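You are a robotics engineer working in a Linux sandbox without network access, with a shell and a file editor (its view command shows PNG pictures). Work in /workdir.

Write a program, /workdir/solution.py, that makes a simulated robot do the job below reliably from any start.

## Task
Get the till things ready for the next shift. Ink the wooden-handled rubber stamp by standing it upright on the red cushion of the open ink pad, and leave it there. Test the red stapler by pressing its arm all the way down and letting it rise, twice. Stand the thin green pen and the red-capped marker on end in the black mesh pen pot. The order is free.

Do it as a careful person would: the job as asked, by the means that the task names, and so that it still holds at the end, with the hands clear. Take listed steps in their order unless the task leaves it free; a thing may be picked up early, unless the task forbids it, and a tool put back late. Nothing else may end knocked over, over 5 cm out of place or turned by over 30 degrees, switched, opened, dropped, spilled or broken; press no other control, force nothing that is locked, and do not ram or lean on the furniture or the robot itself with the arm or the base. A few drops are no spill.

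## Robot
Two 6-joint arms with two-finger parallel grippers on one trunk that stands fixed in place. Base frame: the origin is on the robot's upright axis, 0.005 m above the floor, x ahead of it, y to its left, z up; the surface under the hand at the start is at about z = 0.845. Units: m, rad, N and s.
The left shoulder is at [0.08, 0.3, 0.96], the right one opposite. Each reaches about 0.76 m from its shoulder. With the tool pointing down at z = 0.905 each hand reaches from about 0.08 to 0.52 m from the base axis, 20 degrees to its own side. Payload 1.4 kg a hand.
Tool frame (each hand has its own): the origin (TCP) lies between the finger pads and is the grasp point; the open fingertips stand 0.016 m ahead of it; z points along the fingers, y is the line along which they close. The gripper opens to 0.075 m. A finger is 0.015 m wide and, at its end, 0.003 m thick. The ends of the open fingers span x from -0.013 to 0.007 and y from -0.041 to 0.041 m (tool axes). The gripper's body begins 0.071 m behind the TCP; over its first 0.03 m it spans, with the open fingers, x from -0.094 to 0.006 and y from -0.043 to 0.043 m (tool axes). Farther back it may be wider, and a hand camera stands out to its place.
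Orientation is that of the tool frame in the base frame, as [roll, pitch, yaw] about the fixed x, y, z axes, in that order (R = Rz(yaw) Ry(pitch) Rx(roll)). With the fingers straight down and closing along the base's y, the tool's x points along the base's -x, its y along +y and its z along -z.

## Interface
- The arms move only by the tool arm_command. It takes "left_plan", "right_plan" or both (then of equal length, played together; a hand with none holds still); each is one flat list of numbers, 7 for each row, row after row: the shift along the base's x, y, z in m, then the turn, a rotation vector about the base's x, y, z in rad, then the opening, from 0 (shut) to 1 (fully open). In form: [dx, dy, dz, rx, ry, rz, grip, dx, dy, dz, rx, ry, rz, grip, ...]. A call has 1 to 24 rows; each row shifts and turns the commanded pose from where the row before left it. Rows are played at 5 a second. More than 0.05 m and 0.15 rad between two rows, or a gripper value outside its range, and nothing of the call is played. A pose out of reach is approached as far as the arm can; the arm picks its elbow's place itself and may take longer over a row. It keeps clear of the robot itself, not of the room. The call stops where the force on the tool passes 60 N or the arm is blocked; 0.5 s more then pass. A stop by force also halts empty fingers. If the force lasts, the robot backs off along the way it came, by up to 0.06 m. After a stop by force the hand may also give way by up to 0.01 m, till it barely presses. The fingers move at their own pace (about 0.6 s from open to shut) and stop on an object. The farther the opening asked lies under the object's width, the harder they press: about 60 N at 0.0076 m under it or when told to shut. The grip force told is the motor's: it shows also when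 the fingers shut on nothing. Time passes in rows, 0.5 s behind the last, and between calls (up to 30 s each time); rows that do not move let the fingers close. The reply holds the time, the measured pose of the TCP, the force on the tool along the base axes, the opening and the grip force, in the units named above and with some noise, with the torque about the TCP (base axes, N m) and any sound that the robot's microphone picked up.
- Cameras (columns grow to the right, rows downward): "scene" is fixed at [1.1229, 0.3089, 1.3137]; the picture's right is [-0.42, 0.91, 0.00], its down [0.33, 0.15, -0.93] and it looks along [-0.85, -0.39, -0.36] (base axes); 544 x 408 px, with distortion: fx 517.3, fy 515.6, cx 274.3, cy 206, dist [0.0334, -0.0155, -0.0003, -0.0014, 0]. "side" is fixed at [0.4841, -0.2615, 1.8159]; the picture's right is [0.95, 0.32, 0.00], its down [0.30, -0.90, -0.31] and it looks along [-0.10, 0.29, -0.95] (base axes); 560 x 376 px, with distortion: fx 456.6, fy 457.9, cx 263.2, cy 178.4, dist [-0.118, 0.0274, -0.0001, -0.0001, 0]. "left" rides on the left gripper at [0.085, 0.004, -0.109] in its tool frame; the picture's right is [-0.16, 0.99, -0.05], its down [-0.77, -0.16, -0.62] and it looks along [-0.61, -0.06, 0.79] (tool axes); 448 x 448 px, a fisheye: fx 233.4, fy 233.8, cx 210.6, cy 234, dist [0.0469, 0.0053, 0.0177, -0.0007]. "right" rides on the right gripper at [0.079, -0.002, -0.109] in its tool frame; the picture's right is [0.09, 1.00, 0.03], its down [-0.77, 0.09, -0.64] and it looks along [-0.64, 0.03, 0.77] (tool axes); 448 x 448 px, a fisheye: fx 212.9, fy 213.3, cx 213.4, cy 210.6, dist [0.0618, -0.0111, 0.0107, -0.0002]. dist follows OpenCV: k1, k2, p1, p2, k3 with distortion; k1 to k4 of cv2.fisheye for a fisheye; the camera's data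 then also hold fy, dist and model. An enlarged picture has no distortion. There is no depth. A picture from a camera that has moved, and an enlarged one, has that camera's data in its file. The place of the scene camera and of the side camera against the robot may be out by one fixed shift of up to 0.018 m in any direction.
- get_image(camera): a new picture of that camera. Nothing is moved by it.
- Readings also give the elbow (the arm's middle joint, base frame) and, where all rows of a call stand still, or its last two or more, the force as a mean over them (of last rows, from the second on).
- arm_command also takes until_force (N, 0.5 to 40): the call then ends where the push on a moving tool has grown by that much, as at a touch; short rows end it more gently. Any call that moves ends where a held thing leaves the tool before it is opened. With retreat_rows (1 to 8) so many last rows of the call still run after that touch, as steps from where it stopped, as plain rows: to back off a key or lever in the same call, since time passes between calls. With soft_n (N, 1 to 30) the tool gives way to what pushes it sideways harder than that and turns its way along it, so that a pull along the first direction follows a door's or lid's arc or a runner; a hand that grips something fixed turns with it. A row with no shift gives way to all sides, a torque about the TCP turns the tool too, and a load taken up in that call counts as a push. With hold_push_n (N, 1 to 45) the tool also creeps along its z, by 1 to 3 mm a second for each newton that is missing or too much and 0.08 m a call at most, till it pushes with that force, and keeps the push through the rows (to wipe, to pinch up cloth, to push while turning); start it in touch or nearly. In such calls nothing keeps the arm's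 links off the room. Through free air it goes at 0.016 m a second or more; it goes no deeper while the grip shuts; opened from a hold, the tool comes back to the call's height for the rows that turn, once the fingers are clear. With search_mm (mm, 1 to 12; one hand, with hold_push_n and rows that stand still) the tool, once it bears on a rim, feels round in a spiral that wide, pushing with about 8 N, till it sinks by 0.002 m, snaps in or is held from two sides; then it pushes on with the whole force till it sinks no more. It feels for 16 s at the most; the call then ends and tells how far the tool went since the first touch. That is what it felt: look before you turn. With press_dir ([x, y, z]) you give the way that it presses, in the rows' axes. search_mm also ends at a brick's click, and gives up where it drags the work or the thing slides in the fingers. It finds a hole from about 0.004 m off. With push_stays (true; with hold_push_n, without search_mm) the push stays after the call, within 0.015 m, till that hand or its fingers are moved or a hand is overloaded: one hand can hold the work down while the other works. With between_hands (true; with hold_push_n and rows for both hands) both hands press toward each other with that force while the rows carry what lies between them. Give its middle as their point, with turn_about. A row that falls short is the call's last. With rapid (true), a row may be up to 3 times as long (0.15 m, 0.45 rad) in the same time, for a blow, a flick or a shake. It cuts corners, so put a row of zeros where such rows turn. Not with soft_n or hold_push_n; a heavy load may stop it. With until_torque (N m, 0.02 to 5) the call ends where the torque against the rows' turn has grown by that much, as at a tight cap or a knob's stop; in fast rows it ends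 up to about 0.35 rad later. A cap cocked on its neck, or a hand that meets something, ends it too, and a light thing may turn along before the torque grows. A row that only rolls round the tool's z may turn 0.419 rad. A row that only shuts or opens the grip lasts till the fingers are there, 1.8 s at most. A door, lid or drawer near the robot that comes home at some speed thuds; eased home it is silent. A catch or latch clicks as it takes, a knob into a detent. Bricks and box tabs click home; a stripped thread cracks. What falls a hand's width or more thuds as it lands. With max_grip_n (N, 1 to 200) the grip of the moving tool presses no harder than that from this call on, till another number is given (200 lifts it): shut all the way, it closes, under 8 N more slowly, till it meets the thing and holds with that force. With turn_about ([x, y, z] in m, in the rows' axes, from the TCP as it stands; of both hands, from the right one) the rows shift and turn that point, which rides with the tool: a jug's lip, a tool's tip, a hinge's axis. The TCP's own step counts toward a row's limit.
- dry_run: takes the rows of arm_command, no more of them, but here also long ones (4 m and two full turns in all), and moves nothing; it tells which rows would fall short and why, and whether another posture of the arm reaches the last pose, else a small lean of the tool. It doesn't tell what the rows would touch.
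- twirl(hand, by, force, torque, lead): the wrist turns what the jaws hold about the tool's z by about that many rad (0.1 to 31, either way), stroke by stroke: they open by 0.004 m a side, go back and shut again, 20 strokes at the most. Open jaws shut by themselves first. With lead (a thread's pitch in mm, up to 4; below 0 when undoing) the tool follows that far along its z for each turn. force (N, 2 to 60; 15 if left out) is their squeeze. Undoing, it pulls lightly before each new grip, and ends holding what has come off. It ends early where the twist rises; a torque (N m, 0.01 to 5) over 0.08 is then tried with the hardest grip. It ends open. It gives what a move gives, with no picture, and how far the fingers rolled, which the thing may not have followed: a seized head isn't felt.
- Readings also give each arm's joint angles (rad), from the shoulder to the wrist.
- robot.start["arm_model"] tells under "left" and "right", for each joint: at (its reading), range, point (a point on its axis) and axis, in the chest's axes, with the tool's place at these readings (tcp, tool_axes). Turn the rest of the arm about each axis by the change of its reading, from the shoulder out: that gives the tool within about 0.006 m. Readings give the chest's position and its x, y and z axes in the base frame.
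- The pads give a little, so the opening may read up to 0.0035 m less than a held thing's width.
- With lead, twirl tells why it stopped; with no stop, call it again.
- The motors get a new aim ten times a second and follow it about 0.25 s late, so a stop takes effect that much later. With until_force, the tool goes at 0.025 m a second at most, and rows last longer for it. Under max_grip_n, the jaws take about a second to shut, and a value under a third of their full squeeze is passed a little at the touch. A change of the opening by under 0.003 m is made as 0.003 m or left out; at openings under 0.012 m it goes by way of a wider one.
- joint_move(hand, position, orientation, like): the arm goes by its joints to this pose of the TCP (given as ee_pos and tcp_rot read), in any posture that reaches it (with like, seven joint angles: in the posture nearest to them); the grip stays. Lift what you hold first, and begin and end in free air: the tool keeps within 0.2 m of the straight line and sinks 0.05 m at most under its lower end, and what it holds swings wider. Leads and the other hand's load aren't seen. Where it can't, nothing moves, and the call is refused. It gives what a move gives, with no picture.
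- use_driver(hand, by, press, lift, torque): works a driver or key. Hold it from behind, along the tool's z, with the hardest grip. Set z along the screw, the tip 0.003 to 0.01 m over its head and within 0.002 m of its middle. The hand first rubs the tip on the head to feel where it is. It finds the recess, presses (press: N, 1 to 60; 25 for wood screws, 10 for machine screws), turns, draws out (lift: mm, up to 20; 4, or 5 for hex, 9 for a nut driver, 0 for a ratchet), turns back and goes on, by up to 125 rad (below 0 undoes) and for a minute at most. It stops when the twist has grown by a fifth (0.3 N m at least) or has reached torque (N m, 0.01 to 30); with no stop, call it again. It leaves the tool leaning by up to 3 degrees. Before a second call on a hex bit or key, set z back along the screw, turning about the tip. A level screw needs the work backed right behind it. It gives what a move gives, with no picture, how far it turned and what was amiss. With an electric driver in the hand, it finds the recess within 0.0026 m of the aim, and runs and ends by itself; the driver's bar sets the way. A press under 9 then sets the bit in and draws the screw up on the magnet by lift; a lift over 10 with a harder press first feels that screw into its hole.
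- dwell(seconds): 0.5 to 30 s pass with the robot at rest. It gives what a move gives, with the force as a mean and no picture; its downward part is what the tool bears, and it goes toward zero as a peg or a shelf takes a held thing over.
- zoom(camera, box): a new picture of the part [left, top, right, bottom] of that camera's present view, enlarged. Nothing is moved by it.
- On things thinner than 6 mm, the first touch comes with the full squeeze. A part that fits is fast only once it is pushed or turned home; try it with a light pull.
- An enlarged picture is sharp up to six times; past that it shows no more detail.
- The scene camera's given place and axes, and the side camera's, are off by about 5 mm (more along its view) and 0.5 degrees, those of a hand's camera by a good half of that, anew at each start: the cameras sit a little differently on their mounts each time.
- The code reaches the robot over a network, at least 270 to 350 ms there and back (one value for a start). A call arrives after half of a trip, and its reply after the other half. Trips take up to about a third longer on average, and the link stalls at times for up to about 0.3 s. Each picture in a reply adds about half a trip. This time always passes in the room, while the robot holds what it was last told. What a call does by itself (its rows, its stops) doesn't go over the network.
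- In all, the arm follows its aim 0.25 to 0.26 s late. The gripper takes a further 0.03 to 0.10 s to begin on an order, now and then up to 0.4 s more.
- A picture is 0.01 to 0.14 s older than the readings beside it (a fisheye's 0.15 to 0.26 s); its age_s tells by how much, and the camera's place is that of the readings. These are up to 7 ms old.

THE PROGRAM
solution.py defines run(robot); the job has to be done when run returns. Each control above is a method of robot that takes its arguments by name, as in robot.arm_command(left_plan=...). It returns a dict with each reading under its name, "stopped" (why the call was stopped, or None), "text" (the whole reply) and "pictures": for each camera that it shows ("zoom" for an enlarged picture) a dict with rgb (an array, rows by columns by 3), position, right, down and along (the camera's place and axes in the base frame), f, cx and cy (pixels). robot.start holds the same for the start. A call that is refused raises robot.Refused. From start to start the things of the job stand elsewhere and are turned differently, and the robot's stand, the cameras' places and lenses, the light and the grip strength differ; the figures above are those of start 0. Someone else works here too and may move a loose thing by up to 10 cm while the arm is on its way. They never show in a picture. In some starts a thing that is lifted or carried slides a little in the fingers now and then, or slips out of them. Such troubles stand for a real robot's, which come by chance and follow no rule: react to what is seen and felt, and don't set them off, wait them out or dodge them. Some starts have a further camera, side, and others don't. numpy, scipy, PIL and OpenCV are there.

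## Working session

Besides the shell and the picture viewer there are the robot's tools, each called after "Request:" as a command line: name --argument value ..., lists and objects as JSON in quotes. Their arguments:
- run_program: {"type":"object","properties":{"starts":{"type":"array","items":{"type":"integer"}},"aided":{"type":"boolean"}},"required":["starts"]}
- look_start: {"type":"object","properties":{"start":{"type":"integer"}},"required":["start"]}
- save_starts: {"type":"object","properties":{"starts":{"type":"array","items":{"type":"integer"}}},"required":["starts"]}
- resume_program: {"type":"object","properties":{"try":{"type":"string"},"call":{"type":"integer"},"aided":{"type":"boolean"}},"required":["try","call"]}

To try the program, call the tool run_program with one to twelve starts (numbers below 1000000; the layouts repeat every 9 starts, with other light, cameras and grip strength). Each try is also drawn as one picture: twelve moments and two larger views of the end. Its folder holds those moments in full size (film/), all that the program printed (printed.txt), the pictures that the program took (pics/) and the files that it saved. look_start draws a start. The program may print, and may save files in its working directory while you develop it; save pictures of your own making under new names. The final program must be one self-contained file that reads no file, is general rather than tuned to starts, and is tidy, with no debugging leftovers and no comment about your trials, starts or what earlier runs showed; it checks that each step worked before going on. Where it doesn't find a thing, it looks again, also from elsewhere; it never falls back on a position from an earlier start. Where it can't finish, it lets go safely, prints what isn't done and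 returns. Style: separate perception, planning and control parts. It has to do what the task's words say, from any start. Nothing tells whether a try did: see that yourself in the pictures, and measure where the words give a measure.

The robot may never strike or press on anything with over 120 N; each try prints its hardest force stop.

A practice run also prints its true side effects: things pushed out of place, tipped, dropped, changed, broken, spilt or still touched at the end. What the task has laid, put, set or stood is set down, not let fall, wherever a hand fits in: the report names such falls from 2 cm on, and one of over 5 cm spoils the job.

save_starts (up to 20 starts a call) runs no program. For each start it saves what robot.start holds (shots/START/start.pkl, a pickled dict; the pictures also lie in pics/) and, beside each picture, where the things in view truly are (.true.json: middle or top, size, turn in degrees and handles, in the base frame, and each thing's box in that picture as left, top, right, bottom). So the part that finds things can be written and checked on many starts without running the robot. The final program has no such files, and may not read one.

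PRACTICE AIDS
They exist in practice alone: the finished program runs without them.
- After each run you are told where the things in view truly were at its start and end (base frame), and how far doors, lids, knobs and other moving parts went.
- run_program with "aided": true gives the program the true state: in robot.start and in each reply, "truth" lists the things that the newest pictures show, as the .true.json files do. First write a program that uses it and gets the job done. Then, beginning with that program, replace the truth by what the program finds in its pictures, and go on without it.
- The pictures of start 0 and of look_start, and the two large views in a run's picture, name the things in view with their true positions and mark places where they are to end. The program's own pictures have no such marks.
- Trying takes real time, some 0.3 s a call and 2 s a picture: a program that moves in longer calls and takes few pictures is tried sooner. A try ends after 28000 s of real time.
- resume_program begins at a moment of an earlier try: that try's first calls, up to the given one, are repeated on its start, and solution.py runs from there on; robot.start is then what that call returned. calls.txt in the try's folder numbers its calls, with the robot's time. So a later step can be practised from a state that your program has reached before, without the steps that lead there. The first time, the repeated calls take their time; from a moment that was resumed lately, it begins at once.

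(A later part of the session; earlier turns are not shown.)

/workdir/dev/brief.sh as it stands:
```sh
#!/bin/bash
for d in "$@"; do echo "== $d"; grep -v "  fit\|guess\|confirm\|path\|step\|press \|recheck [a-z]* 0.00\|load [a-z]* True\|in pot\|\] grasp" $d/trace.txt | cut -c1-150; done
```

Request:
run_program --starts '[1009,2010,3011,4012,5013,6014,7015,8016,9017,10018,11019,12020]'

```text
start 1009: the program ran to its end; ended at 555 s after 364 calls; force stops 0; side effects: none; picture: runs/026_start1009/film.png
truly, at the start (base frame, m): rubber stamp middle [0.652, 0.029, 0.893], turned -93.0 degrees; ink pad top [0.572, 0.156, 0.868], turned -70.0 degrees; pen middle [0.52, -0.081, 0.859], turned -97.0 degrees; pen pot middle [0.681, -0.198, 0.904], turned -97.0 degrees; stapler arm middle [0.455, 0.0, 0.896], turned to -0.0 degrees (shut 0.0, open 9.0); marker pen middle [0.501, -0.207, 0.863], turned 24.0 degrees; front blue clip middle [0.507, -0.502, 0.909], turned to 160.0 degrees (shut 0.0, open 160.0); ink pad middle [0.606, 0.168, 0.862], turned -70.0 degrees; stapled receipt bundle middle [0.633, -0.466, 0.869], turned -107.0 degrees; stapler middle [0.454, -0.002, 0.87], turned 65.0 degrees; clear plastic box middle [0.615, -0.53, 0.895], turned -104.0 degrees; back blue clip middle [0.723, -0.558, 0.909], turned to 160.0 degrees (shut 0.0, open 160.0); place mat middle [0.727, 0.596, 0.855], its own corners [[0.547, 0.805, 0.856], [0.606, 0.366, 0.857], [0.901, 0.394, 0.856], [0.842, 0.832, 0.858]], 100% lying open
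truly, at the end (base frame, m): rubber stamp middle [0.571, 0.157, 0.907], turned -69.0 degrees; ink pad top [0.572, 0.156, 0.868], turned -70.0 degrees; pen middle [0.702, -0.203, 0.927], turned -8.0 degrees; pen pot middle [0.681, -0.198, 0.904], turned -97.0 degrees; stapler arm middle [0.455, 0.0, 0.896], turned to -0.0 degrees (shut 0.0, open 9.0); marker pen middle [0.687, -0.174, 0.928], turned 8.0 degrees; front blue clip middle [0.507, -0.502, 0.909], turned to 160.0 degrees (shut 0.0, open 160.0); ink pad middle [0.606, 0.168, 0.862], turned -70.0 degrees; stapled receipt bundle middle [0.633, -0.466, 0.869], turned -107.0 degrees; clear plastic box middle [0.615, -0.53, 0.895], turned -104.0 degrees; stapler middle [0.454, -0.002, 0.87], turned 65.0 degrees
truly, parts that move: stapler arm turns from 0 (shut) to 9 (open) degrees: -0 at the start, -0 to 9 on the way, -0 at the end; front blue clip turns from 0 (shut) to 160 (open) degrees: 160 at the start, 160 to 160 on the way, 160 at the end; back blue clip turns from 0 (shut) to 160 (open) degrees: 160 at the start, 160 to 160 on the way, 160 at the end; printer feed button slides from 0 (shut) to 3 (open) mm: -0 at the start, -0 to -0 on the way, -0 at the end; left bar cupboard door turns from 0 (shut) to 108 (open) degrees: 0 at the start, 0 to 0 on the way, 0 at the end
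[364] All done.
[364] cpu 160 calls 364 robot time 554.8

start 2010: the program ran to its end; ended at 648 s after 419 calls; force stops 0; side effects: none; picture: runs/026_start2010/film.png
truly, at the start (base frame, m): rubber stamp middle [0.643, 0.101, 0.88], turned -75.0 degrees; ink pad top [0.608, 0.235, 0.855], turned -106.0 degrees; pen middle [0.517, -0.031, 0.846], turned -89.0 degrees; pen pot middle [0.662, -0.148, 0.888], turned -101.0 degrees; stapler arm middle [0.484, 0.075, 0.885], turned to -0.0 degrees (shut 0.0, open 9.0); marker pen middle [0.527, -0.142, 0.85], turned -17.0 degrees; stapled receipt bundle middle [0.506, -0.436, 0.857], turned -73.0 degrees; clear plastic box middle [0.529, -0.499, 0.882], turned -70.0 degrees; front blue clip middle [0.424, -0.538, 0.896], turned to 160.0 degrees (shut 0.0, open 160.0); ink pad middle [0.643, 0.225, 0.849], turned -106.0 degrees; stapler middle [0.483, 0.074, 0.859], turned 18.0 degrees; back blue clip middle [0.634, -0.461, 0.896], turned to 160.0 degrees (shut 0.0, open 160.0); binder clip middle [0.761, 0.059, 0.849], turned -61.0 degrees
truly, at the end (base frame, m): rubber stamp middle [0.606, 0.236, 0.894], turned -107.0 degrees; ink pad top [0.608, 0.235, 0.855], turned -106.0 degrees; pen middle [0.682, -0.142, 0.91], turned 18.0 degrees; pen pot middle [0.662, -0.148, 0.888], turned -101.0 degrees; stapler arm middle [0.484, 0.075, 0.885], turned to -0.0 degrees (shut 0.0, open 9.0); marker pen middle [0.649, -0.151, 0.909], turned -6.0 degrees; stapled receipt bundle middle [0.506, -0.436, 0.857], turned -73.0 degrees; front blue clip middle [0.424, -0.538, 0.896], turned to 160.0 degrees (shut 0.0, open 160.0); clear plastic box middle [0.529, -0.499, 0.882], turned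 -70.0 degrees; back blue clip middle [0.634, -0.461, 0.896], turned to 160.0 degrees (shut 0.0, open 160.0); ink pad middle [0.643, 0.225, 0.849], turned -106.0 degrees; stapler middle [0.483, 0.075, 0.859], turned 18.0 degrees
truly, parts that move: stapler arm turns from 0 (shut) to 9 (open) degrees: -0 at the start, -0 to 9 on the way, -0 at the end; front blue clip turns from 0 (shut) to 160 (open) degrees: 160 at the start, 160 to 160 on the way, 160 at the end; back blue clip turns from 0 (shut) to 160 (open) degrees: 160 at the start, 160 to 160 on the way, 160 at the end; printer feed button slides from 0 (shut) to 3 (open) mm: -0 at the start, -0 to -0 on the way, -0 at the end; left bar cupboard door turns from 0 (shut) to 108 (open) degrees: 0 at the start, 0 to 0 on the way, 0 at the end
[318] Setback in standing the marker in the pot: stopped in row 1 (right hand): the held thing left the tool; the commanded pose is now the measured one
[419] All done.
[419] cpu 195 calls 419 robot time 647.5

start 3011: the program ran to its end; ended at 636 s after 388 calls; force stops 0; side effects: none; picture: runs/026_start3011/film.png
truly, at the start (base frame, m): rubber stamp middle [0.545, 0.019, 0.888], turned -92.0 degrees; ink pad top [0.512, 0.196, 0.863], turned -91.0 degrees; pen middle [0.421, -0.075, 0.854], turned -104.0 degrees; pen pot middle [0.577, -0.184, 0.9], turned -102.0 degrees; stapler arm middle [0.41, 0.113, 0.888], turned to -0.0 degrees (shut 0.0, open 9.0); marker pen middle [0.42, -0.181, 0.858], turned 1.0 degrees; front blue clip middle [0.385, -0.416, 0.904], turned to 160.0 degrees (shut 0.0, open 160.0); ink pad middle [0.548, 0.195, 0.857], turned -91.0 degrees; stapled receipt bundle middle [0.503, -0.474, 0.864],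 turned -150.0 degrees; stapler middle [0.409, 0.114, 0.864], turned -44.0 degrees; clear plastic box middle [0.446, -0.51, 0.89], turned -147.0 degrees; voucher card middle [0.681, -0.148, 0.849], turned -54.0 degrees; back blue clip middle [0.507, -0.604, 0.904], turned to 160.0 degrees (shut 0.0, open 160.0); binder clip middle [0.731, 0.042, 0.858], turned -65.0 degrees; place mat middle [0.709, 0.582, 0.851], its own corners [[0.551, 0.807, 0.851], [0.566, 0.365, 0.852], [0.862, 0.363, 0.851], [0.847, 0.805, 0.853]], 100% lying open; printer feed button middle [0.834, 0.202, 0.937], slid to -0.0 (shut 0.0, open 0.003)
truly, at the end (base frame, m): rubber stamp middle [0.511, 0.196, 0.902], turned -92.0 degrees; ink pad top [0.512, 0.196, 0.863], turned -91.0 degrees; pen middle [0.568, -0.176, 0.916], turned -150.0 degrees; pen pot middle [0.578, -0.184, 0.9], turned -102.0 degrees; stapler arm middle [0.41, 0.113, 0.888], turned to -0.0 degrees (shut 0.0, open 9.0); marker pen middle [0.582, -0.174, 0.916], turned -58.0 degrees; front blue clip middle [0.385, -0.416, 0.904], turned to 160.0 degrees (shut 0.0, open 160.0); clear plastic box middle [0.446, -0.51, 0.89], turned -147.0 degrees; stapled receipt bundle middle [0.503, -0.474, 0.864], turned -150.0 degrees; ink pad middle [0.548, 0.195, 0.857], turned -91.0 degrees; stapler middle [0.409, 0.114, 0.864], turned -44.0 degrees; back blue clip middle [0.507, -0.604, 0.904], turned to 160.0 degrees (shut 0.0, open 160.0); voucher card middle [0.681, -0.148, 0.849], turned -54.0 degrees
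truly, parts that move: stapler arm turns from 0 (shut) to 9 (open) degrees: -0 at the start, -0 to 9 on the way, -0 at the end; front blue clip turns from 0 (shut) to 160 (open) degrees: 160 at the start, 160 to 160 on the way, 160 at the end; back blue clip turns from 0 (shut) to 160 (open) degrees: 160 at the start, 160 to 160 on the way, 160 at the end; printer feed button slides from 0 (shut) to 3 (open) mm: -0 at the start, -0 to -0 on the way, -0 at the end
[176] Setback in standing the pen in the pot: stopped in row 22 (right hand): the held thing left the tool; the commanded pose is now the measured one
[286] Setback in standing the marker in the pot: the marker is no longer where it was
[388] All done.
[388] cpu 201 calls 388 robot time 635.8

start 4012: the program ran to its end; ended at 612 s after 390 calls; force stops 0; side effects: none; picture: runs/026_start4012/film.png
truly, at the start (base frame, m): rubber stamp middle [0.665, 0.028, 0.899], turned -105.0 degrees; ink pad top [0.569, 0.185, 0.874], turned -72.0 degrees; pen middle [0.519, -0.059, 0.865], turned -92.0 degrees; pen pot middle [0.665, -0.194, 0.908], turned -81.0 degrees; stapler arm middle [0.473, 0.056, 0.9], turned to -0.0 degrees (shut 0.0, open 9.0); marker pen middle [0.526, -0.182, 0.869], turned -5.0 degrees; ink pad middle [0.604, 0.196, 0.868], turned -72.0 degrees; front blue clip middle [0.524, -0.507, 0.915], turned to 160.0 degrees (shut 0.0, open 160.0); stapler middle [0.472, 0.055, 0.875], turned 62.0 degrees; stapled receipt bundle middle [0.652, -0.479, 0.875], turned -112.0 degrees; clear plastic box middle [0.629, -0.543, 0.901], turned -109.0 degrees; back blue clip middle [0.735, -0.579, 0.915], turned to 160.0 degrees (shut 0.0, open 160.0)
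truly, at the end (base frame, m): rubber stamp middle [0.572, 0.186, 0.913], turned -71.0 degrees; ink pad top [0.569, 0.185, 0.874], turned -72.0 degrees; pen middle [0.671, -0.194, 0.922], turned 8.0 degrees; pen pot middle [0.665, -0.194, 0.908], turned -81.0 degrees; stapler arm middle [0.472, 0.057, 0.9], turned to -0.0 degrees (shut 0.0, open 9.0); marker pen middle [0.673, -0.213, 0.93], turned -22.0 degrees; front blue clip middle [0.524, -0.507, 0.915], turned to 160.0 degrees (shut 0.0, open 160.0); ink pad middle [0.604, 0.196, 0.868], turned -72.0 degrees; stapler middle [0.471, 0.056, 0.875], turned 62.0 degrees; stapled receipt bundle middle [0.652, -0.479, 0.875], turned -112.0 degrees; clear plastic box middle [0.629, -0.543, 0.901], turned -109.0 degrees
truly, parts that move: stapler arm turns from 0 (shut) to 9 (open) degrees: -0 at the start, -0 to 9 on the way, -0 at the end; front blue clip turns from 0 (shut) to 160 (open) degrees: 160 at the start, 160 to 160 on the way, 160 at the end; back blue clip turns from 0 (shut) to 160 (open) degrees: 160 at the start, 160 to 160 on the way, 160 at the end; printer feed button slides from 0 (shut) to 3 (open) mm: -0 at the start, -0 to -0 on the way, -0 at the end; left bar cupboard door turns from 0 (shut) to 108 (open) degrees: 0 at the start, 0 to 0 on the way, 0 at the end
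[151] Setback in standing the pen in the pot: the pen is no longer where it was
[390] All done.
[390] cpu 161 calls 390 robot time 611.6

start 5013: the program ran to its end; ended at 554 s after 367 calls; force stops 0; side effects: none; picture: runs/026_start5013/film.png
truly, at the start (base frame, m): rubber stamp middle [0.62, 0.058, 0.884], turned -76.0 degrees; ink pad top [0.53, 0.216, 0.859], turned -105.0 degrees; pen middle [0.455, -0.028, 0.85], turned -82.0 degrees; pen pot middle [0.613, -0.167, 0.894], turned -99.0 degrees; stapler arm middle [0.42, 0.125, 0.889], turned to -0.0 degrees (shut 0.0, open 9.0); marker pen middle [0.447, -0.15, 0.854], turned -22.0 degrees; front blue clip middle [0.378, -0.41, 0.9], turned to 160.0 degrees (shut 0.0, open 160.0); ink pad middle [0.565, 0.207, 0.853], turned -105.0 degrees; stapler middle [0.419, 0.125, 0.862], turned -21.0 degrees; stapled receipt bundle middle [0.505, -0.442, 0.86], turned -138.0 degrees; clear plastic box middle [0.457, -0.489, 0.886], turned -135.0 degrees; back blue clip middle [0.536, -0.568, 0.9], turned to 160.0 degrees (shut 0.0, open 160.0); binder clip middle [0.735, 0.024, 0.86], turned -10.0 degrees
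truly, at the end (base frame, m): rubber stamp middle [0.532, 0.216, 0.898], turned -106.0 degrees; ink pad top [0.53, 0.216, 0.859], turned -105.0 degrees; pen middle [0.617, -0.172, 0.908], turned -27.0 degrees; pen pot middle [0.613, -0.168, 0.894], turned -99.0 degrees; stapler arm middle [0.421, 0.125, 0.889], turned to -0.0 degrees (shut 0.0, open 9.0); marker pen middle [0.623, -0.148, 0.916], turned -86.0 degrees; front blue clip middle [0.378, -0.41, 0.9], turned to 160.0 degrees (shut 0.0, open 160.0); clear plastic box middle [0.457, -0.489, 0.886], turned -135.0 degrees; stapled receipt bundle middle [0.505, -0.442, 0.86], turned -138.0 degrees; ink pad middle [0.565, 0.207, 0.853], turned -105.0 degrees; stapler middle [0.419, 0.125, 0.862], turned -21.0 degrees; back blue clip middle [0.536, -0.568, 0.9], turned to 160.0 degrees (shut 0.0, open 160.0)
truly, parts that move: stapler arm turns from 0 (shut) to 9 (open) degrees: -0 at the start, -0 to 9 on the way, -0 at the end; front blue clip turns from 0 (shut) to 160 (open) degrees: 160 at the start, 160 to 160 on the way, 160 at the end; back blue clip turns from 0 (shut) to 160 (open) degrees: 160 at the start, 160 to 160 on the way, 160 at the end; printer feed button slides from 0 (shut) to 3 (open) mm: -0 at the start, -0 to -0 on the way, -0 at the end; left bar cupboard door turns from 0 (shut) to 108 (open) degrees: 0 at the start, 0 to 0 on the way, 0 at the end
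[367] All done.
[367] cpu 159 calls 367 robot time 553.4

start 6014: the program ran to its end; ended at 549 s after 367 calls; force stops 0; side effects: none; picture: runs/026_start6014/film.png
truly, at the start (base frame, m): rubber stamp middle [0.653, 0.047, 0.879], turned -83.0 degrees; ink pad top [0.556, 0.188, 0.854], turned -79.0 degrees; pen middle [0.53, -0.048, 0.845], turned -88.0 degrees; pen pot middle [0.671, -0.162, 0.889], turned -70.0 degrees; stapler arm middle [0.456, 0.092, 0.883], turned to -0.0 degrees (shut 0.0, open 9.0); marker pen middle [0.514, -0.182, 0.849], turned 12.0 degrees; front blue clip middle [0.453, -0.479, 0.895], turned to 160.0 degrees (shut 0.0, open 160.0); ink pad middle [0.591, 0.195, 0.848], turned -79.0 degrees; stapler middle [0.455, 0.092, 0.857], turned -8.0 degrees; stapled receipt bundle middle [0.584, -0.467, 0.856], turned -119.0 degrees; clear plastic box middle [0.554, -0.527, 0.881], turned -116.0 degrees; back blue clip middle [0.655, -0.575, 0.895], turned to 160.0 degrees (shut 0.0, open 160.0)
truly, at the end (base frame, m): rubber stamp middle [0.56, 0.188, 0.894], turned -80.0 degrees; ink pad top [0.556, 0.188, 0.855], turned -79.0 degrees; pen middle [0.687, -0.157, 0.908], turned 19.0 degrees; pen pot middle [0.67, -0.162, 0.889], turned -70.0 degrees; stapler arm middle [0.456, 0.092, 0.883], turned to -0.0 degrees (shut 0.0, open 9.0); marker pen middle [0.653, -0.141, 0.911], turned -66.0 degrees; front blue clip middle [0.453, -0.479, 0.895], turned to 160.0 degrees (shut 0.0, open 160.0); ink pad middle [0.591, 0.195, 0.849], turned -79.0 degrees; stapled receipt bundle middle [0.584, -0.467, 0.856], turned -119.0 degrees; stapler middle [0.455, 0.092, 0.857], turned -8.0 degrees; clear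 plastic box middle [0.554, -0.527, 0.881], turned -116.0 degrees; back blue clip middle [0.655, -0.575, 0.895], turned to 160.0 degrees (shut 0.0, open 160.0)
truly, parts that move: stapler arm turns from 0 (shut) to 9 (open) degrees: -0 at the start, -0 to 9 on the way, -0 at the end; front blue clip turns from 0 (shut) to 160 (open) degrees: 160 at the start, 160 to 160 on the way, 160 at the end; back blue clip turns from 0 (shut) to 160 (open) degrees: 160 at the start, 160 to 160 on the way, 160 at the end; printer feed button slides from 0 (shut) to 3 (open) mm: -0 at the start, -0 to -0 on the way, -0 at the end; left bar cupboard door turns from 0 (shut) to 108 (open) degrees: 0 at the start, 0 to 0 on the way, 0 at the end
[367] All done.
[367] cpu 155 calls 367 robot time 549.1

start 7015: the program ran to its end; ended at 593 s after 395 calls; force stops 0; side effects: none; picture: runs/026_start7015/film.png
truly, at the start (base frame, m): rubber stamp middle [0.594, -0.117, 0.889], turned -110.0 degrees; ink pad top [0.529, 0.058, 0.864], turned -81.0 degrees; pen middle [0.445, -0.161, 0.855], turned -85.0 degrees; pen pot middle [0.595, -0.313, 0.9], turned -86.0 degrees; stapler arm middle [0.463, -0.038, 0.888], turned to -0.0 degrees (shut 0.0, open 9.0); marker pen middle [0.424, -0.303, 0.859], turned 5.0 degrees; stapler middle [0.461, -0.038, 0.865], turned -22.0 degrees; ink pad middle [0.565, 0.063, 0.858], turned -81.0 degrees; stapled receipt bundle middle [0.443, -0.6, 0.865], turned -129.0 degrees; front blue clip middle [0.312, -0.589, 0.905], turned to 160.0 degrees (shut 0.0, open 160.0); clear plastic box middle [0.403, -0.654, 0.891], turned -126.0 degrees; voucher card middle [0.734, -0.197, 0.85], turned -109.0 degrees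; back blue clip middle [0.494, -0.719, 0.905], turned to 160.0 degrees (shut 0.0, open 160.0); place mat middle [0.804, 0.44, 0.851], its own corners [[0.67, 0.681, 0.852], [0.637, 0.24, 0.852], [0.932, 0.206, 0.852], [0.965, 0.647, 0.854]], 100% lying open; binder clip middle [0.804, -0.113, 0.858], turned -110.0 degrees
truly, at the end (base frame, m): rubber stamp middle [0.534, 0.065, 0.903], turned -81.0 degrees; ink pad top [0.529, 0.058, 0.864], turned -81.0 degrees; pen middle [0.601, -0.317, 0.914], turned -22.0 degrees; pen pot middle [0.595, -0.313, 0.9], turned -86.0 degrees; stapler arm middle [0.463, -0.038, 0.888], turned to -0.0 degrees (shut 0.0, open 9.0); marker pen middle [0.605, -0.297, 0.923], turned -8.0 degrees; front blue clip middle [0.312, -0.589, 0.905], turned to 160.0 degrees (shut 0.0, open 160.0); stapled receipt bundle middle [0.443, -0.6, 0.865], turned -129.0 degrees; stapler middle [0.461, -0.038, 0.865], turned -22.0 degrees; clear plastic box middle [0.403, -0.654, 0.891], turned -126.0 degrees; ink pad middle [0.565, 0.063, 0.858], turned -81.0 degrees; voucher card middle [0.734, -0.197, 0.85], turned -109.0 degrees; back blue clip middle [0.494, -0.719, 0.905], turned to 160.0 degrees (shut 0.0, open 160.0)
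truly, parts that move: stapler arm turns from 0 (shut) to 9 (open) degrees: -0 at the start, -0 to 9 on the way, -0 at the end; front blue clip turns from 0 (shut) to 160 (open) degrees: 160 at the start, 160 to 160 on the way, 160 at the end; back blue clip turns from 0 (shut) to 160 (open) degrees: 160 at the start, 160 to 160 on the way, 160 at the end; printer feed button slides from 0 (shut) to 3 (open) mm: -0 at the start, -0 to -0 on the way, -0 at the end; left bar cupboard door turns from 0 (shut) to 108 (open) degrees: 0 at the start, 0 to 0 on the way, 0 at the end
[154] Setback in standing the pen in the pot: the pen is no longer where it was
[395] All done.
[395] cpu 166 calls 395 robot time 593.3

start 8016: the program ran to its end; ended at 629 s after 387 calls; force stops 0; side effects: none; picture: runs/026_start8016/film.png
truly, at the start (base frame, m): rubber stamp middle [0.677, 0.038, 0.882], turned -76.0 degrees; ink pad top [0.577, 0.198, 0.857], turned -105.0 degrees; pen middle [0.51, -0.029, 0.848], turned -106.0 degrees; pen pot middle [0.673, -0.171, 0.894], turned -80.0 degrees; stapler arm middle [0.504, 0.09, 0.886], turned to -0.0 degrees (shut 0.0, open 9.0); marker pen middle [0.515, -0.161, 0.852], turned 4.0 degrees; stapled receipt bundle middle [0.532, -0.454, 0.858], turned -91.0 degrees; front blue clip middle [0.422, -0.525, 0.898], turned to 160.0 degrees (shut 0.0, open 160.0); ink pad middle [0.612, 0.189, 0.851], turned -105.0 degrees; stapler middle [0.502, 0.09, 0.86], turned -1.0 degrees; clear plastic box middle [0.534, -0.521, 0.884], turned -88.0 degrees; back blue clip middle [0.645, -0.516, 0.898], turned to 160.0 degrees (shut 0.0, open 160.0)
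truly, at the end (base frame, m): rubber stamp middle [0.583, 0.199, 0.896], turned -105.0 degrees; ink pad top [0.577, 0.198, 0.857], turned -105.0 degrees; pen middle [0.692, -0.166, 0.916], turned 12.0 degrees; pen pot middle [0.673, -0.171, 0.894], turned -80.0 degrees; stapler arm middle [0.504, 0.09, 0.886], turned to -0.0 degrees (shut 0.0, open 9.0); marker pen middle [0.692, -0.182, 0.916], turned 29.0 degrees; front blue clip middle [0.422, -0.525, 0.898], turned to 160.0 degrees (shut 0.0, open 160.0); stapled receipt bundle middle [0.532, -0.454, 0.858], turned -91.0 degrees; clear plastic box middle [0.534, -0.521, 0.884], turned -88.0 degrees; ink pad middle [0.612, 0.189, 0.851], turned -105.0 degrees; stapler middle [0.502, 0.09, 0.86], turned -1.0 degrees; back blue clip middle [0.645, -0.516, 0.898], turned to 160.0 degrees (shut 0.0, open 160.0)
truly, parts that move: stapler arm turns from 0 (shut) to 9 (open) degrees: -0 at the start, -0 to 9 on the way, -0 at the end; front blue clip turns from 0 (shut) to 160 (open) degrees: 160 at the start, 160 to 160 on the way, 160 at the end; back blue clip turns from 0 (shut) to 160 (open) degrees: 160 at the start, 160 to 160 on the way, 160 at the end; printer feed button slides from 0 (shut) to 3 (open) mm: -0 at the start, -0 to -0 on the way, -0 at the end; left bar cupboard door turns from 0 (shut) to 108 (open) degrees: 0 at the start, 0 to 0 on the way, 0 at the end
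[179] Setback in standing the pen in the pot: the pen does not show in the fingers
[295] Setback in standing the marker in the pot: the marker is no longer where it was
[387] All done.
[387] cpu 175 calls 387 robot time 629.2

start 9017: the program ran to its end; ended at 571 s after 369 calls; force stops 0; side effects: none; picture: runs/026_start9017/film.png
truly, at the start (base frame, m): rubber stamp middle [0.596, -0.013, 0.887], turned -101.0 degrees; ink pad top [0.551, 0.132, 0.862], turned -78.0 degrees; pen middle [0.449, -0.062, 0.853], turned -106.0 degrees; pen pot middle [0.586, -0.205, 0.899], turned -100.0 degrees; stapler arm middle [0.41, 0.058, 0.887], turned to -0.0 degrees (shut 0.0, open 9.0); marker pen middle [0.442, -0.191, 0.858], turned 1.0 degrees; stapled receipt bundle middle [0.418, -0.497, 0.864], turned -54.0 degrees; stapler middle [0.409, 0.057, 0.864], turned 37.0 degrees; back blue clip middle [0.547, -0.48, 0.903], turned to 160.0 degrees (shut 0.0, open 160.0); ink pad middle [0.586, 0.139, 0.856], turned -78.0 degrees; clear plastic box middle [0.46, -0.55, 0.889], turned -51.0 degrees; front blue clip middle [0.372, -0.62, 0.903], turned to 160.0 degrees (shut 0.0, open 160.0); voucher card middle [0.72, -0.17, 0.849], turned -80.0 degrees
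truly, at the end (base frame, m): rubber stamp middle [0.543, 0.126, 0.901], turned -82.0 degrees; ink pad top [0.551, 0.132, 0.862], turned -78.0 degrees; pen middle [0.608, -0.211, 0.923], turned -7.0 degrees; pen pot middle [0.586, -0.205, 0.899], turned -100.0 degrees; stapler arm middle [0.41, 0.058, 0.887], turned to -0.0 degrees (shut 0.0, open 9.0); marker pen middle [0.59, -0.21, 0.916], turned 98.0 degrees; stapled receipt bundle middle [0.418, -0.497, 0.864], turned -54.0 degrees; back blue clip middle [0.547, -0.48, 0.903], turned to 160.0 degrees (shut 0.0, open 160.0); clear plastic box middle [0.46, -0.55, 0.889], turned -51.0 degrees; front blue clip middle [0.372, -0.62, 0.903], turned to 160.0 degrees (shut 0.0, open 160.0); stapler middle [0.409, 0.057, 0.864], turned 37.0 degrees; ink pad middle [0.586, 0.139, 0.856], turned -78.0 degrees; voucher card middle [0.72, -0.17, 0.849], turned -80.0 degrees
truly, parts that move: stapler arm turns from 0 (shut) to 9 (open) degrees: -0 at the start, -0 to 9 on the way, -0 at the end; back blue clip turns from 0 (shut) to 160 (open) degrees: 160 at the start, 160 to 160 on the way, 160 at the end; front blue clip turns from 0 (shut) to 160 (open) degrees: 160 at the start, 160 to 160 on the way, 160 at the end; printer feed button slides from 0 (shut) to 3 (open) mm: -0 at the start, -0 to -0 on the way, -0 at the end; left bar cupboard door turns from 0 (shut) to 108 (open) degrees: 0 at the start, 0 to 0 on the way, 0 at the end
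[369] All done.
[369] cpu 153 calls 369 robot time 571.2

start 10018: the program ran to its end; ended at 691 s after 473 calls; force stops 0; side effects: none; picture: runs/026_start10018/film.png
truly, at the start (base frame, m): rubber stamp middle [0.652, 0.029, 0.893], turned -93.0 degrees; ink pad top [0.572, 0.156, 0.868], turned -70.0 degrees; pen middle [0.52, -0.081, 0.859], turned -97.0 degrees; pen pot middle [0.681, -0.198, 0.904], turned -97.0 degrees; stapler arm middle [0.455, 0.0, 0.896], turned to -0.0 degrees (shut 0.0, open 9.0); marker pen middle [0.501, -0.207, 0.863], turned 24.0 degrees; front blue clip middle [0.507, -0.502, 0.909], turned to 160.0 degrees (shut 0.0, open 160.0); ink pad middle [0.606, 0.168, 0.862], turned -70.0 degrees; stapled receipt bundle middle [0.633, -0.466, 0.869], turned -107.0 degrees; stapler middle [0.454, -0.002, 0.87], turned 65.0 degrees; clear plastic box middle [0.615, -0.53, 0.895], turned -104.0 degrees; back blue clip middle [0.723, -0.558, 0.909], turned to 160.0 degrees (shut 0.0, open 160.0); place mat middle [0.727, 0.596, 0.855], its own corners [[0.547, 0.805, 0.856], [0.606, 0.366, 0.857], [0.901, 0.394, 0.856], [0.842, 0.832, 0.858]], 100% lying open
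truly, at the end (base frame, m): rubber stamp middle [0.577, 0.156, 0.907], turned -69.0 degrees; ink pad top [0.572, 0.156, 0.868], turned -70.0 degrees; pen middle [0.704, -0.199, 0.927], turned -6.0 degrees; pen pot middle [0.681, -0.198, 0.904], turned -97.0 degrees; stapler arm middle [0.455, 0.0, 0.896], turned to -0.0 degrees (shut 0.0, open 9.0); marker pen middle [0.685, -0.174, 0.928], turned 9.0 degrees; front blue clip middle [0.507, -0.502, 0.909], turned to 160.0 degrees (shut 0.0, open 160.0); ink pad middle [0.606, 0.168, 0.862], turned -70.0 degrees; stapled receipt bundle middle [0.633, -0.466, 0.869], turned -107.0 degrees; clear plastic box middle [0.615, -0.53, 0.895], turned -104.0 degrees; stapler middle [0.454, -0.002, 0.87], turned 65.0 degrees
truly, parts that move: stapler arm turns from 0 (shut) to 9 (open) degrees: -0 at the start, -0 to 9 on the way, -0 at the end; front blue clip turns from 0 (shut) to 160 (open) degrees: 160 at the start, 160 to 160 on the way, 160 at the end; back blue clip turns from 0 (shut) to 160 (open) degrees: 160 at the start, 160 to 160 on the way, 160 at the end; printer feed button slides from 0 (shut) to 3 (open) mm: -0 at the start, -0 to -0 on the way, -0 at the end; left bar cupboard door turns from 0 (shut) to 108 (open) degrees: 0 at the start, 0 to 0 on the way, 0 at the end
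[171] Setback in standing the pen in the pot: the pen is no longer where it was
[473] All done.
[473] cpu 191 calls 473 robot time 691.1

start 11019: the program ran to its end; ended at 560 s after 371 calls; force stops 0; side effects: none; picture: runs/026_start11019/film.png
truly, at the start (base frame, m): rubber stamp middle [0.643, 0.101, 0.88], turned -75.0 degrees; ink pad top [0.608, 0.235, 0.855], turned -106.0 degrees; pen middle [0.517, -0.031, 0.846], turned -89.0 degrees; pen pot middle [0.662, -0.148, 0.888], turned -101.0 degrees; stapler arm middle [0.484, 0.075, 0.885], turned to -0.0 degrees (shut 0.0, open 9.0); marker pen middle [0.527, -0.142, 0.85], turned -17.0 degrees; stapled receipt bundle middle [0.506, -0.436, 0.857], turned -73.0 degrees; clear plastic box middle [0.529, -0.499, 0.882], turned -70.0 degrees; front blue clip middle [0.424, -0.538, 0.896], turned to 160.0 degrees (shut 0.0, open 160.0); ink pad middle [0.643, 0.225, 0.849], turned -106.0 degrees; stapler middle [0.483, 0.074, 0.859], turned 18.0 degrees; back blue clip middle [0.634, -0.461, 0.896], turned to 160.0 degrees (shut 0.0, open 160.0); binder clip middle [0.761, 0.059, 0.849], turned -61.0 degrees
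truly, at the end (base frame, m): rubber stamp middle [0.609, 0.236, 0.894], turned -107.0 degrees; ink pad top [0.608, 0.235, 0.855], turned -106.0 degrees; pen middle [0.668, -0.149, 0.901], turned 0.0 degrees; pen pot middle [0.662, -0.147, 0.888], turned -101.0 degrees; stapler arm middle [0.484, 0.075, 0.885], turned to -0.0 degrees (shut 0.0, open 9.0); marker pen middle [0.675, -0.127, 0.909], turned 48.0 degrees; stapled receipt bundle middle [0.506, -0.436, 0.857], turned -73.0 degrees; front blue clip middle [0.424, -0.538, 0.896], turned to 160.0 degrees (shut 0.0, open 160.0); clear plastic box middle [0.529, -0.499, 0.882], turned -70.0 degrees; back blue clip middle [0.634, -0.461, 0.896], turned to 160.0 degrees (shut 0.0, open 160.0); stapler middle [0.483, 0.075, 0.859], turned 18.0 degrees; ink pad middle [0.643, 0.225, 0.849], turned -106.0 degrees
truly, parts that move: stapler arm turns from 0 (shut) to 9 (open) degrees: -0 at the start, -0 to 9 on the way, -0 at the end; front blue clip turns from 0 (shut) to 160 (open) degrees: 160 at the start, 160 to 160 on the way, 160 at the end; back blue clip turns from 0 (shut) to 160 (open) degrees: 160 at the start, 160 to 160 on the way, 160 at the end; printer feed button slides from 0 (shut) to 3 (open) mm: -0 at the start, -0 to -0 on the way, -0 at the end; left bar cupboard door turns from 0 (shut) to 108 (open) degrees: 0 at the start, 0 to 0 on the way, 0 at the end
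[371] All done.
[371] cpu 157 calls 371 robot time 560.2

start 12020: the program ran to its end; ended at 473 s after 306 calls; force stops 0; side effects: none; picture: runs/026_start12020/film.png
truly, at the start (base frame, m): rubber stamp middle [0.545, 0.019, 0.888], turned -92.0 degrees; ink pad top [0.512, 0.196, 0.863], turned -91.0 degrees; pen middle [0.421, -0.075, 0.854], turned -104.0 degrees; pen pot middle [0.577, -0.184, 0.9], turned -102.0 degrees; stapler arm middle [0.41, 0.113, 0.888], turned to -0.0 degrees (shut 0.0, open 9.0); marker pen middle [0.42, -0.181, 0.858], turned 1.0 degrees; front blue clip middle [0.385, -0.416, 0.904], turned to 160.0 degrees (shut 0.0, open 160.0); ink pad middle [0.548, 0.195, 0.857], turned -91.0 degrees; stapled receipt bundle middle [0.503, -0.474, 0.864], turned -150.0 degrees; stapler middle [0.409, 0.114, 0.864], turned -44.0 degrees; clear plastic box middle [0.446, -0.51, 0.89], turned -147.0 degrees; back blue clip middle [0.507, -0.604, 0.904], turned to 160.0 degrees (shut 0.0, open 160.0); voucher card middle [0.681, -0.148, 0.849], turned -54.0 degrees; binder clip middle [0.731, 0.042, 0.858], turned -65.0 degrees; place mat middle [0.709, 0.582, 0.851], its own corners [[0.551, 0.807, 0.851], [0.566, 0.365, 0.852], [0.862, 0.363, 0.851], [0.847, 0.805, 0.853]], 100% lying open
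truly, at the end (base frame, m): rubber stamp middle [0.515, 0.197, 0.902], turned -91.0 degrees; ink pad top [0.512, 0.196, 0.863], turned -91.0 degrees; pen middle [0.581, -0.191, 0.913], turned 161.0 degrees; pen pot middle [0.577, -0.184, 0.9], turned -102.0 degrees; stapler arm middle [0.41, 0.113, 0.888], turned to -0.0 degrees (shut 0.0, open 9.0); marker pen middle [0.564, -0.18, 0.918], turned 44.0 degrees; front blue clip middle [0.385, -0.416, 0.904], turned to 160.0 degrees (shut 0.0, open 160.0); clear plastic box middle [0.446, -0.51, 0.89], turned -147.0 degrees; stapled receipt bundle middle [0.503, -0.474, 0.864], turned -150.0 degrees; ink pad middle [0.548, 0.195, 0.857], turned -91.0 degrees; stapler middle [0.409, 0.114, 0.864], turned -44.0 degrees; back blue clip middle [0.507, -0.604, 0.904], turned to 160.0 degrees (shut 0.0, open 160.0); voucher card middle [0.681, -0.148, 0.849], turned -54.0 degrees
truly, parts that move: stapler arm turns from 0 (shut) to 9 (open) degrees: -0 at the start, -0 to 9 on the way, -0 at the end; front blue clip turns from 0 (shut) to 160 (open) degrees: 160 at the start, 160 to 160 on the way, 160 at the end; back blue clip turns from 0 (shut) to 160 (open) degrees: 160 at the start, 160 to 160 on the way, 160 at the end; printer feed button slides from 0 (shut) to 3 (open) mm: -0 at the start, -0 to -0 on the way, -0 at the end
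[306] All done.
[306] cpu 147 calls 306 robot time 473.0
```

```bash
cd /workdir && dev/brief.sh runs/026_start8016; awk '/gripped pen/{f=1} f{print} /plan marker/{exit}' runs/026_start8016/trace.txt | grep -v "stapler\|pad \|stamp\|marker s\|fingers s\| pot s" | cut -c1-130 | head -90
```

```text
== runs/026_start8016
[22 t61] plan stapler 0.0331 left [-0.056  0.001  0.074] 0.0183 None
[39 t85] stapler touched 0.0019
[59 t111] stapler touched 0.0031
[85 t152] plan stamp 1.238 left [-0.001  0.003  0.055] 0.8 None
[100 t170] down at grasp stamp 0.0002
[104 t176] gripped stamp 0.029
[131 t204] down at place stamp [-0.005 -0.001 -0.002] 0.0063
[147 t235] plan pen 2.0021 right [ 0.036 -0.     0.011] 0.0278 stopover
[166 t265] down at grasp pen -0.0056
[170 t270] gripped pen 0.0087
[179 t282] load pen False 0.0087 [0.04 0.   0.01]
[179] !! Setback in standing the pen in the pot: the pen does not show in the fingers
[207 t331] plan pen 0.7858 right [ 0.048 -0.     0.01 ] 0.0625 None
[228 t361] down at grasp pen -0.0024
[232 t366] gripped pen 0.0087
[268 t415] down at place pen [-0.003 -0.001 -0.001] 0.0034
[286 t454] plan marker 3.4426 right [-0.036 -0.     0.007] 0.0069 stopover
[295 t471] recheck marker 0.0582
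[295] !! Setback in standing the marker in the pot: the marker is no longer where it was
[307 t502] plan marker 3.231 right [ 0.045 -0.     0.007] 0.0069 None
[326 t532] down at grasp marker -0.0051
[330 t537] gripped marker 0.0194
[367 t583] down at place marker [-0.001  0.    -0.002] 0.0041
[387] !! All done.
[387] !! cpu 175 calls 387 robot time 629.2
[170 t270] gripped pen 0.0087
[170 t270] grasp [-6.078  1.834  0.01 ] -0.3668 [-2.405  6.349 -0.042]
    fit #173 sc pen s0.83 v0.86 z0.5 vote 0.28 size 1.004 
    fit #174 si pen s0.53 v0.51 z0.7 vote 0.01 size 1.004 
[174 t272] confirm pen 0 0.5772
    fit #173 sc pen s0.83 v0.86 z0.4 vote 0.28 size 1.004 
    fit #174 si pen s0.53 v0.52 z0.5 vote 0.02 size 1.005 
[174 t272] confirm pen 1 0.3804
[174 t272] load pen True 0.0087 [ 0.039 -0.     0.01 ]
[174 t272] path right 0.8878 0 2
    fit #178 sc pen s0.48 v0.95 z0.3 vote -0.02 size 1.006 
[179 t282] confirm pen 0 -0.0085
    fit #178 sc pen s0.49 v0.94 z0.1 vote -0.01 size 1.006 
[179 t282] confirm pen 1 -0.1542
    fit #178 sc pen s0.49 v0.94 z0.1 vote -0.01 size 1.006 
[179 t282] confirm pen 2 -0.2162
[179 t282] load pen False 0.0087 [0.04 0.   0.01]
[179] !! Setback in standing the pen in the pot: the pen does not show in the fingers
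[179 t282] path right 0.0542 0 2
[181 t290] step 0.0 5.0 4.6 [0. 0. 0.] [5.6, 2.8, 0.3]
[182 t291] step -4.6446 5.0 1.5 [1.845 1.147 0.   ] [10.3, 5.8, 1.1]
[183 t292] step -6.1857 10.0 4.5 [-0.913 -0.402  0.   ] [0.7, 0.2, 0.7]
[184 t294] step -9.2043 5.0 0.3 [1.606 1.576 0.   ] [-4.0, -2.4, 0.9]
[185 t295] step -9.5202 10.0 5.9 [ 0.522 -0.143  0.   ] [2.1, 1.7, 1.8]
[186 t296] step -15.1451 5.0 5.7 [3.148 1.728 0.   ] [2.9, 2.8, 0.5]
[187 t297] step -20.8958 5.0 3.6 [1.499 0.768 0.   ] [-2.3, -1.3, -0.5]
[188 t298] step -24.5224 5.0 3.4 [0.626 0.136 0.   ] [1.5, 0.9, 2.9]
[189 t299] step -27.9621 5.0 0.4 [ 0.567 -0.011  0.   ] [3.9, 1.6, 3.0]
[190 t300] step -28.3647 10.0 0.6 [ 0.269 -0.314  0.   ] [-1.6, -1.0, 4.2]
[191 t301] step -28.606 15.0 0.7 [0.011 0.437 0.   ] [3.7, 2.6, 7.2]
[198 t312] path right 1.3735 0 2
[200 t317] path left 0.4236 0 2
    fit #204 le pen s0.81 v0.72 z0.3 vote 0.22 size 1.006 
    fit #205 ri pen s0.88 v1.00 z0.4 vote 0.38 size 1.007 
[205 t319] confirm pot 0 1.7354
[205 t319] confirm pot 1 1.4344
[205 t319] confirm marker 0 2.0871
[205 t319] confirm marker 1 1.7756
    fit #202 si pen s0.80 v1.00 z0.5 vote 0.30 size 1.006 
    fit #203 sc pen s0.75 v1.00 z0.4 vote 0.25 size 1.006 
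    fit #204 le pen s0.79 v0.72 z0.4 vote 0.21 size 1.006 
    fit #205 ri pen s0.87 v1.00 z0.3 vote 0.37 size 1.007 
[205 t319] confirm pen 0 1.4937
    fit #202 si pen s0.80 v1.00 z0.2 vote 0.30 size 1.006 
    fit #203 sc pen s0.73 v1.00 z0.6 vote 0.23 size 1.006 
    fit #204 le pen s0.78 v0.72 z0.5 vote 0.20 size 1.006 
    fit #205 ri pen s0.87 v1.00 z0.5 vote 0.37 size 1.007 
[205 t319] confirm pen 1 1.1719
[205 t319] path left 0.4196 0 2
[206 t329] path right 0.4576 0 2
[207 t331] plan pen 0.7858 right [ 0.048 -0.     0.01 ] 0.0625 None
[207 t331] path right 1.3927 0 2
    fit #210 ri pen s0.76 v1.00 z0.7 vote 0.26 size 1.008 
    fit #211 sc pen s0.68 v1.00 z1.7 vote 0.18 size 1.008 
    fit #212 si pen s0.91 v0.80 z0.8 vote 0.33 size 1.009 
[212 t340] confirm pen 0 1.0875
    fit #210 ri pen s0.75 v1.00 z0.2 vote 0.25 size 1.008 
    fit #211 sc pen s0.68 v1.00 z1.8 vote 0.18 size 1.008 
    fit #212 si pen s0.91 v0.78 z0.9 vote 0.32 size 1.009 
[212 t340] confirm pen 1 0.8262
[212 t340] recheck pen 0.0012
[213 t345] path right 0.1567 0 2
    fit #215 ri pen s0.81 v1.00 z0.3 vote 0.31 size 1.010 
    fit #216 sc pen s0.70 v1.00 z0.9 vote 0.20 size 1.010 
    fit #217 si pen s0.91 v0.84 z0.2 vote 0.34 size 1.011 
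[217 t347] confirm pen 0 1.1943
    fit #215 ri pen s0.81 v1.00 z0.3 vote 0.31 size 1.010 
    fit #216 sc pen s0.70 v1.00 z0.9 vote 0.20 size 1.010 
    fit #217 si pen s0.91 v0.84 z0.2 vote 0.34 size 1.010 
[217 t347] confirm pen 1 0.9429
[217 t347] recheck pen 0.0005
    fit #219 ri pen s0.83 v1.00 z0.3 vote 0.33 size 1.012 
    fit #220 sc pen s0.70 v1.00 z0.6 vote 0.20 size 1.011 
    fit #221 si pen s0.90 v0.88 z0.2 vote 0.35 size 1.012 
[221 t351] confirm pen 0 1.2373
    fit #219 ri pen s0.83 v1.00 z0.3 vote 0.33 size 1.012 
    fit #220 sc pen s0.70 v1.00 z0.7 vote 0.20 size 1.011 
    fit #221 si pen s0.90 v0.88 z0.2 vote 0.35 size 1.012 
[221 t351] confirm pen 1 0.9945
[221 t351] recheck pen 0.0003
[222 t355] step 23.0776 14.0 14.1 [-0.73   0.707  0.   ] [1.2, 0.2, 1.0]
[223 t356] step 8.8063 5.0 4.7 [-1.11   0.308  0.   ] [-0.1, 0.0, 1.9]
[224 t357] step 4.0639 5.0 4.7 [-0.88   0.258  0.   ] [0.2, -0.1, 0.5]
[225 t358] step -0.6937 5.0 1.0 [-0.74   0.091  0.   ] [-0.4, 0.7, 5.0]
[226 t359] step -1.7114 10.0 1.2 [-1.027  0.17   0.   ] [2.5, 3.4, 4.6]
[227 t360] step -1.9224 15.0 1.7 [-0.72   0.058  0.   ] [1.9, 1.7, 7.0]
[228 t361] down at grasp pen -0.0024
    fit #229 ri pen s0.88 v1.00 z0.4 vote 0.38 size 1.013 
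    fit #230 sc pen s0.72 v0.93 z0.5 vote 0.20 size 1.013 
    fit #231 si pen s0.90 v0.90 z0.2 vote 0.36 size 1.014 
```

```bash
cd /workdir && for s in 9017 7015; do awk '/gripped stamp/{f=1} f{print} /plan pen/{exit}' runs/026_start$s/trace.txt | grep "step\|load\|down at\|recheck" | cut -c1-130; done; cat dev/calls.py | head -30
```

```text
[109 t172] load stamp True 0.0294 [-0.003  0.002  0.051]
[113 t178] recheck pad 0.0004
[116 t178] load stamp True 0.0294 [-0.002  0.001  0.052]
[120 t184] recheck pad 0.0004
[123 t184] load stamp True 0.0294 [-0.002  0.     0.052]
[127 t193] step 23.7558 14.0 11.3 [-0.612  0.579  0.   ] [7.2, 4.8, 1.3]
[128 t194] step 12.4224 8.4224 7.7 [1.005 0.431 0.   ] [8.1, 5.3, 0.5]
[129 t195] step 4.7062 5.0 -4.0 [1.714 0.508 0.   ] [-4.5, -2.8, -1.7]
[130 t196] step 8.6982 10.0 -4.6 [0.818 0.397 0.   ] [0.5, 0.4, 0.8]
[131 t197] step 9.2776 15.0 -1.6 [3.728 2.768 0.   ] [-7.0, -5.4, -1.8]
[132 t198] step 6.2755 20.0 1.8 [5.029 3.665 0.   ] [-1.1, -0.5, 1.9]
[136 t200] load stamp True 0.0294 [-0.002  0.     0.051]
[136 t200] down at place stamp [ 0.007  0.004 -0.006] 0.0115
[139 t200] recheck pad 0.0001
[111 t168] load stamp True 0.0301 [-0.002  0.003  0.054]
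[115 t173] recheck pad 0.0006
[118 t173] load stamp True 0.0301 [-0.002  0.003  0.055]
[121 t181] step 21.4066 14.0 14.2 [ 0.647 -0.717  0.   ] [1.8, 2.0, 1.5]
[122 t182] step 7.1579 5.0 4.8 [ 0.439 -0.655  0.   ] [4.3, 2.3, 0.7]
[123 t183] step 2.34 5.0 0.3 [ 0.236 -1.169  0.   ] [5.4, 4.0, 3.3]
[124 t184] step 2.0221 10.0 0.5 [-3.067 -3.983  0.   ] [6.1, 4.3, 3.5]
[125 t185] step 1.8203 15.0 0.7 [-2.867 -3.885  0.   ] [6.6, 4.9, 3.4]
[129 t186] load stamp True 0.0301 [-0.002  0.004  0.055]
[129 t186] down at place stamp [-0.003 -0.006 -0.002] 0.0081
[132 t186] recheck pad 0.0003
"""calls.py RUN first last thing: readings and the thing's true place call by call."""
import pickle,sys,numpy as np
L=pickle.load(open(sys.argv[1]+'/log.pkl','rb'))
for i in range(int(sys.argv[2]),min(int(sys.argv[3])+1,len(L))):
    n,kw,r=L[i]
    if n!='arm_command': continue
    s='left' if 'left_plan' in kw else 'right'; rows=np.array(kw[s+'_plan']).reshape(-1,7)
    tr=[(t['centre'],t['yaw']) for nm in sys.argv[4:] for t in r.get('truth') or [] if t['name']==nm]
    print(i,s[0],len(rows),(rows[:,:3].sum(0)*1000).round(0),'g',rows[-1,6].round(2),r[s+'_ee_pos'],'gap',r[s+'_finger_gap'],'gf',r[s+'_gripper_force'],'F',r[s+'_wrist_force'],tr,'STOP' if r['stopped'] else '',[l for l in r['text'].split('\n') if 'sound' in l or 'heard' in l or 'thud' in l])
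```

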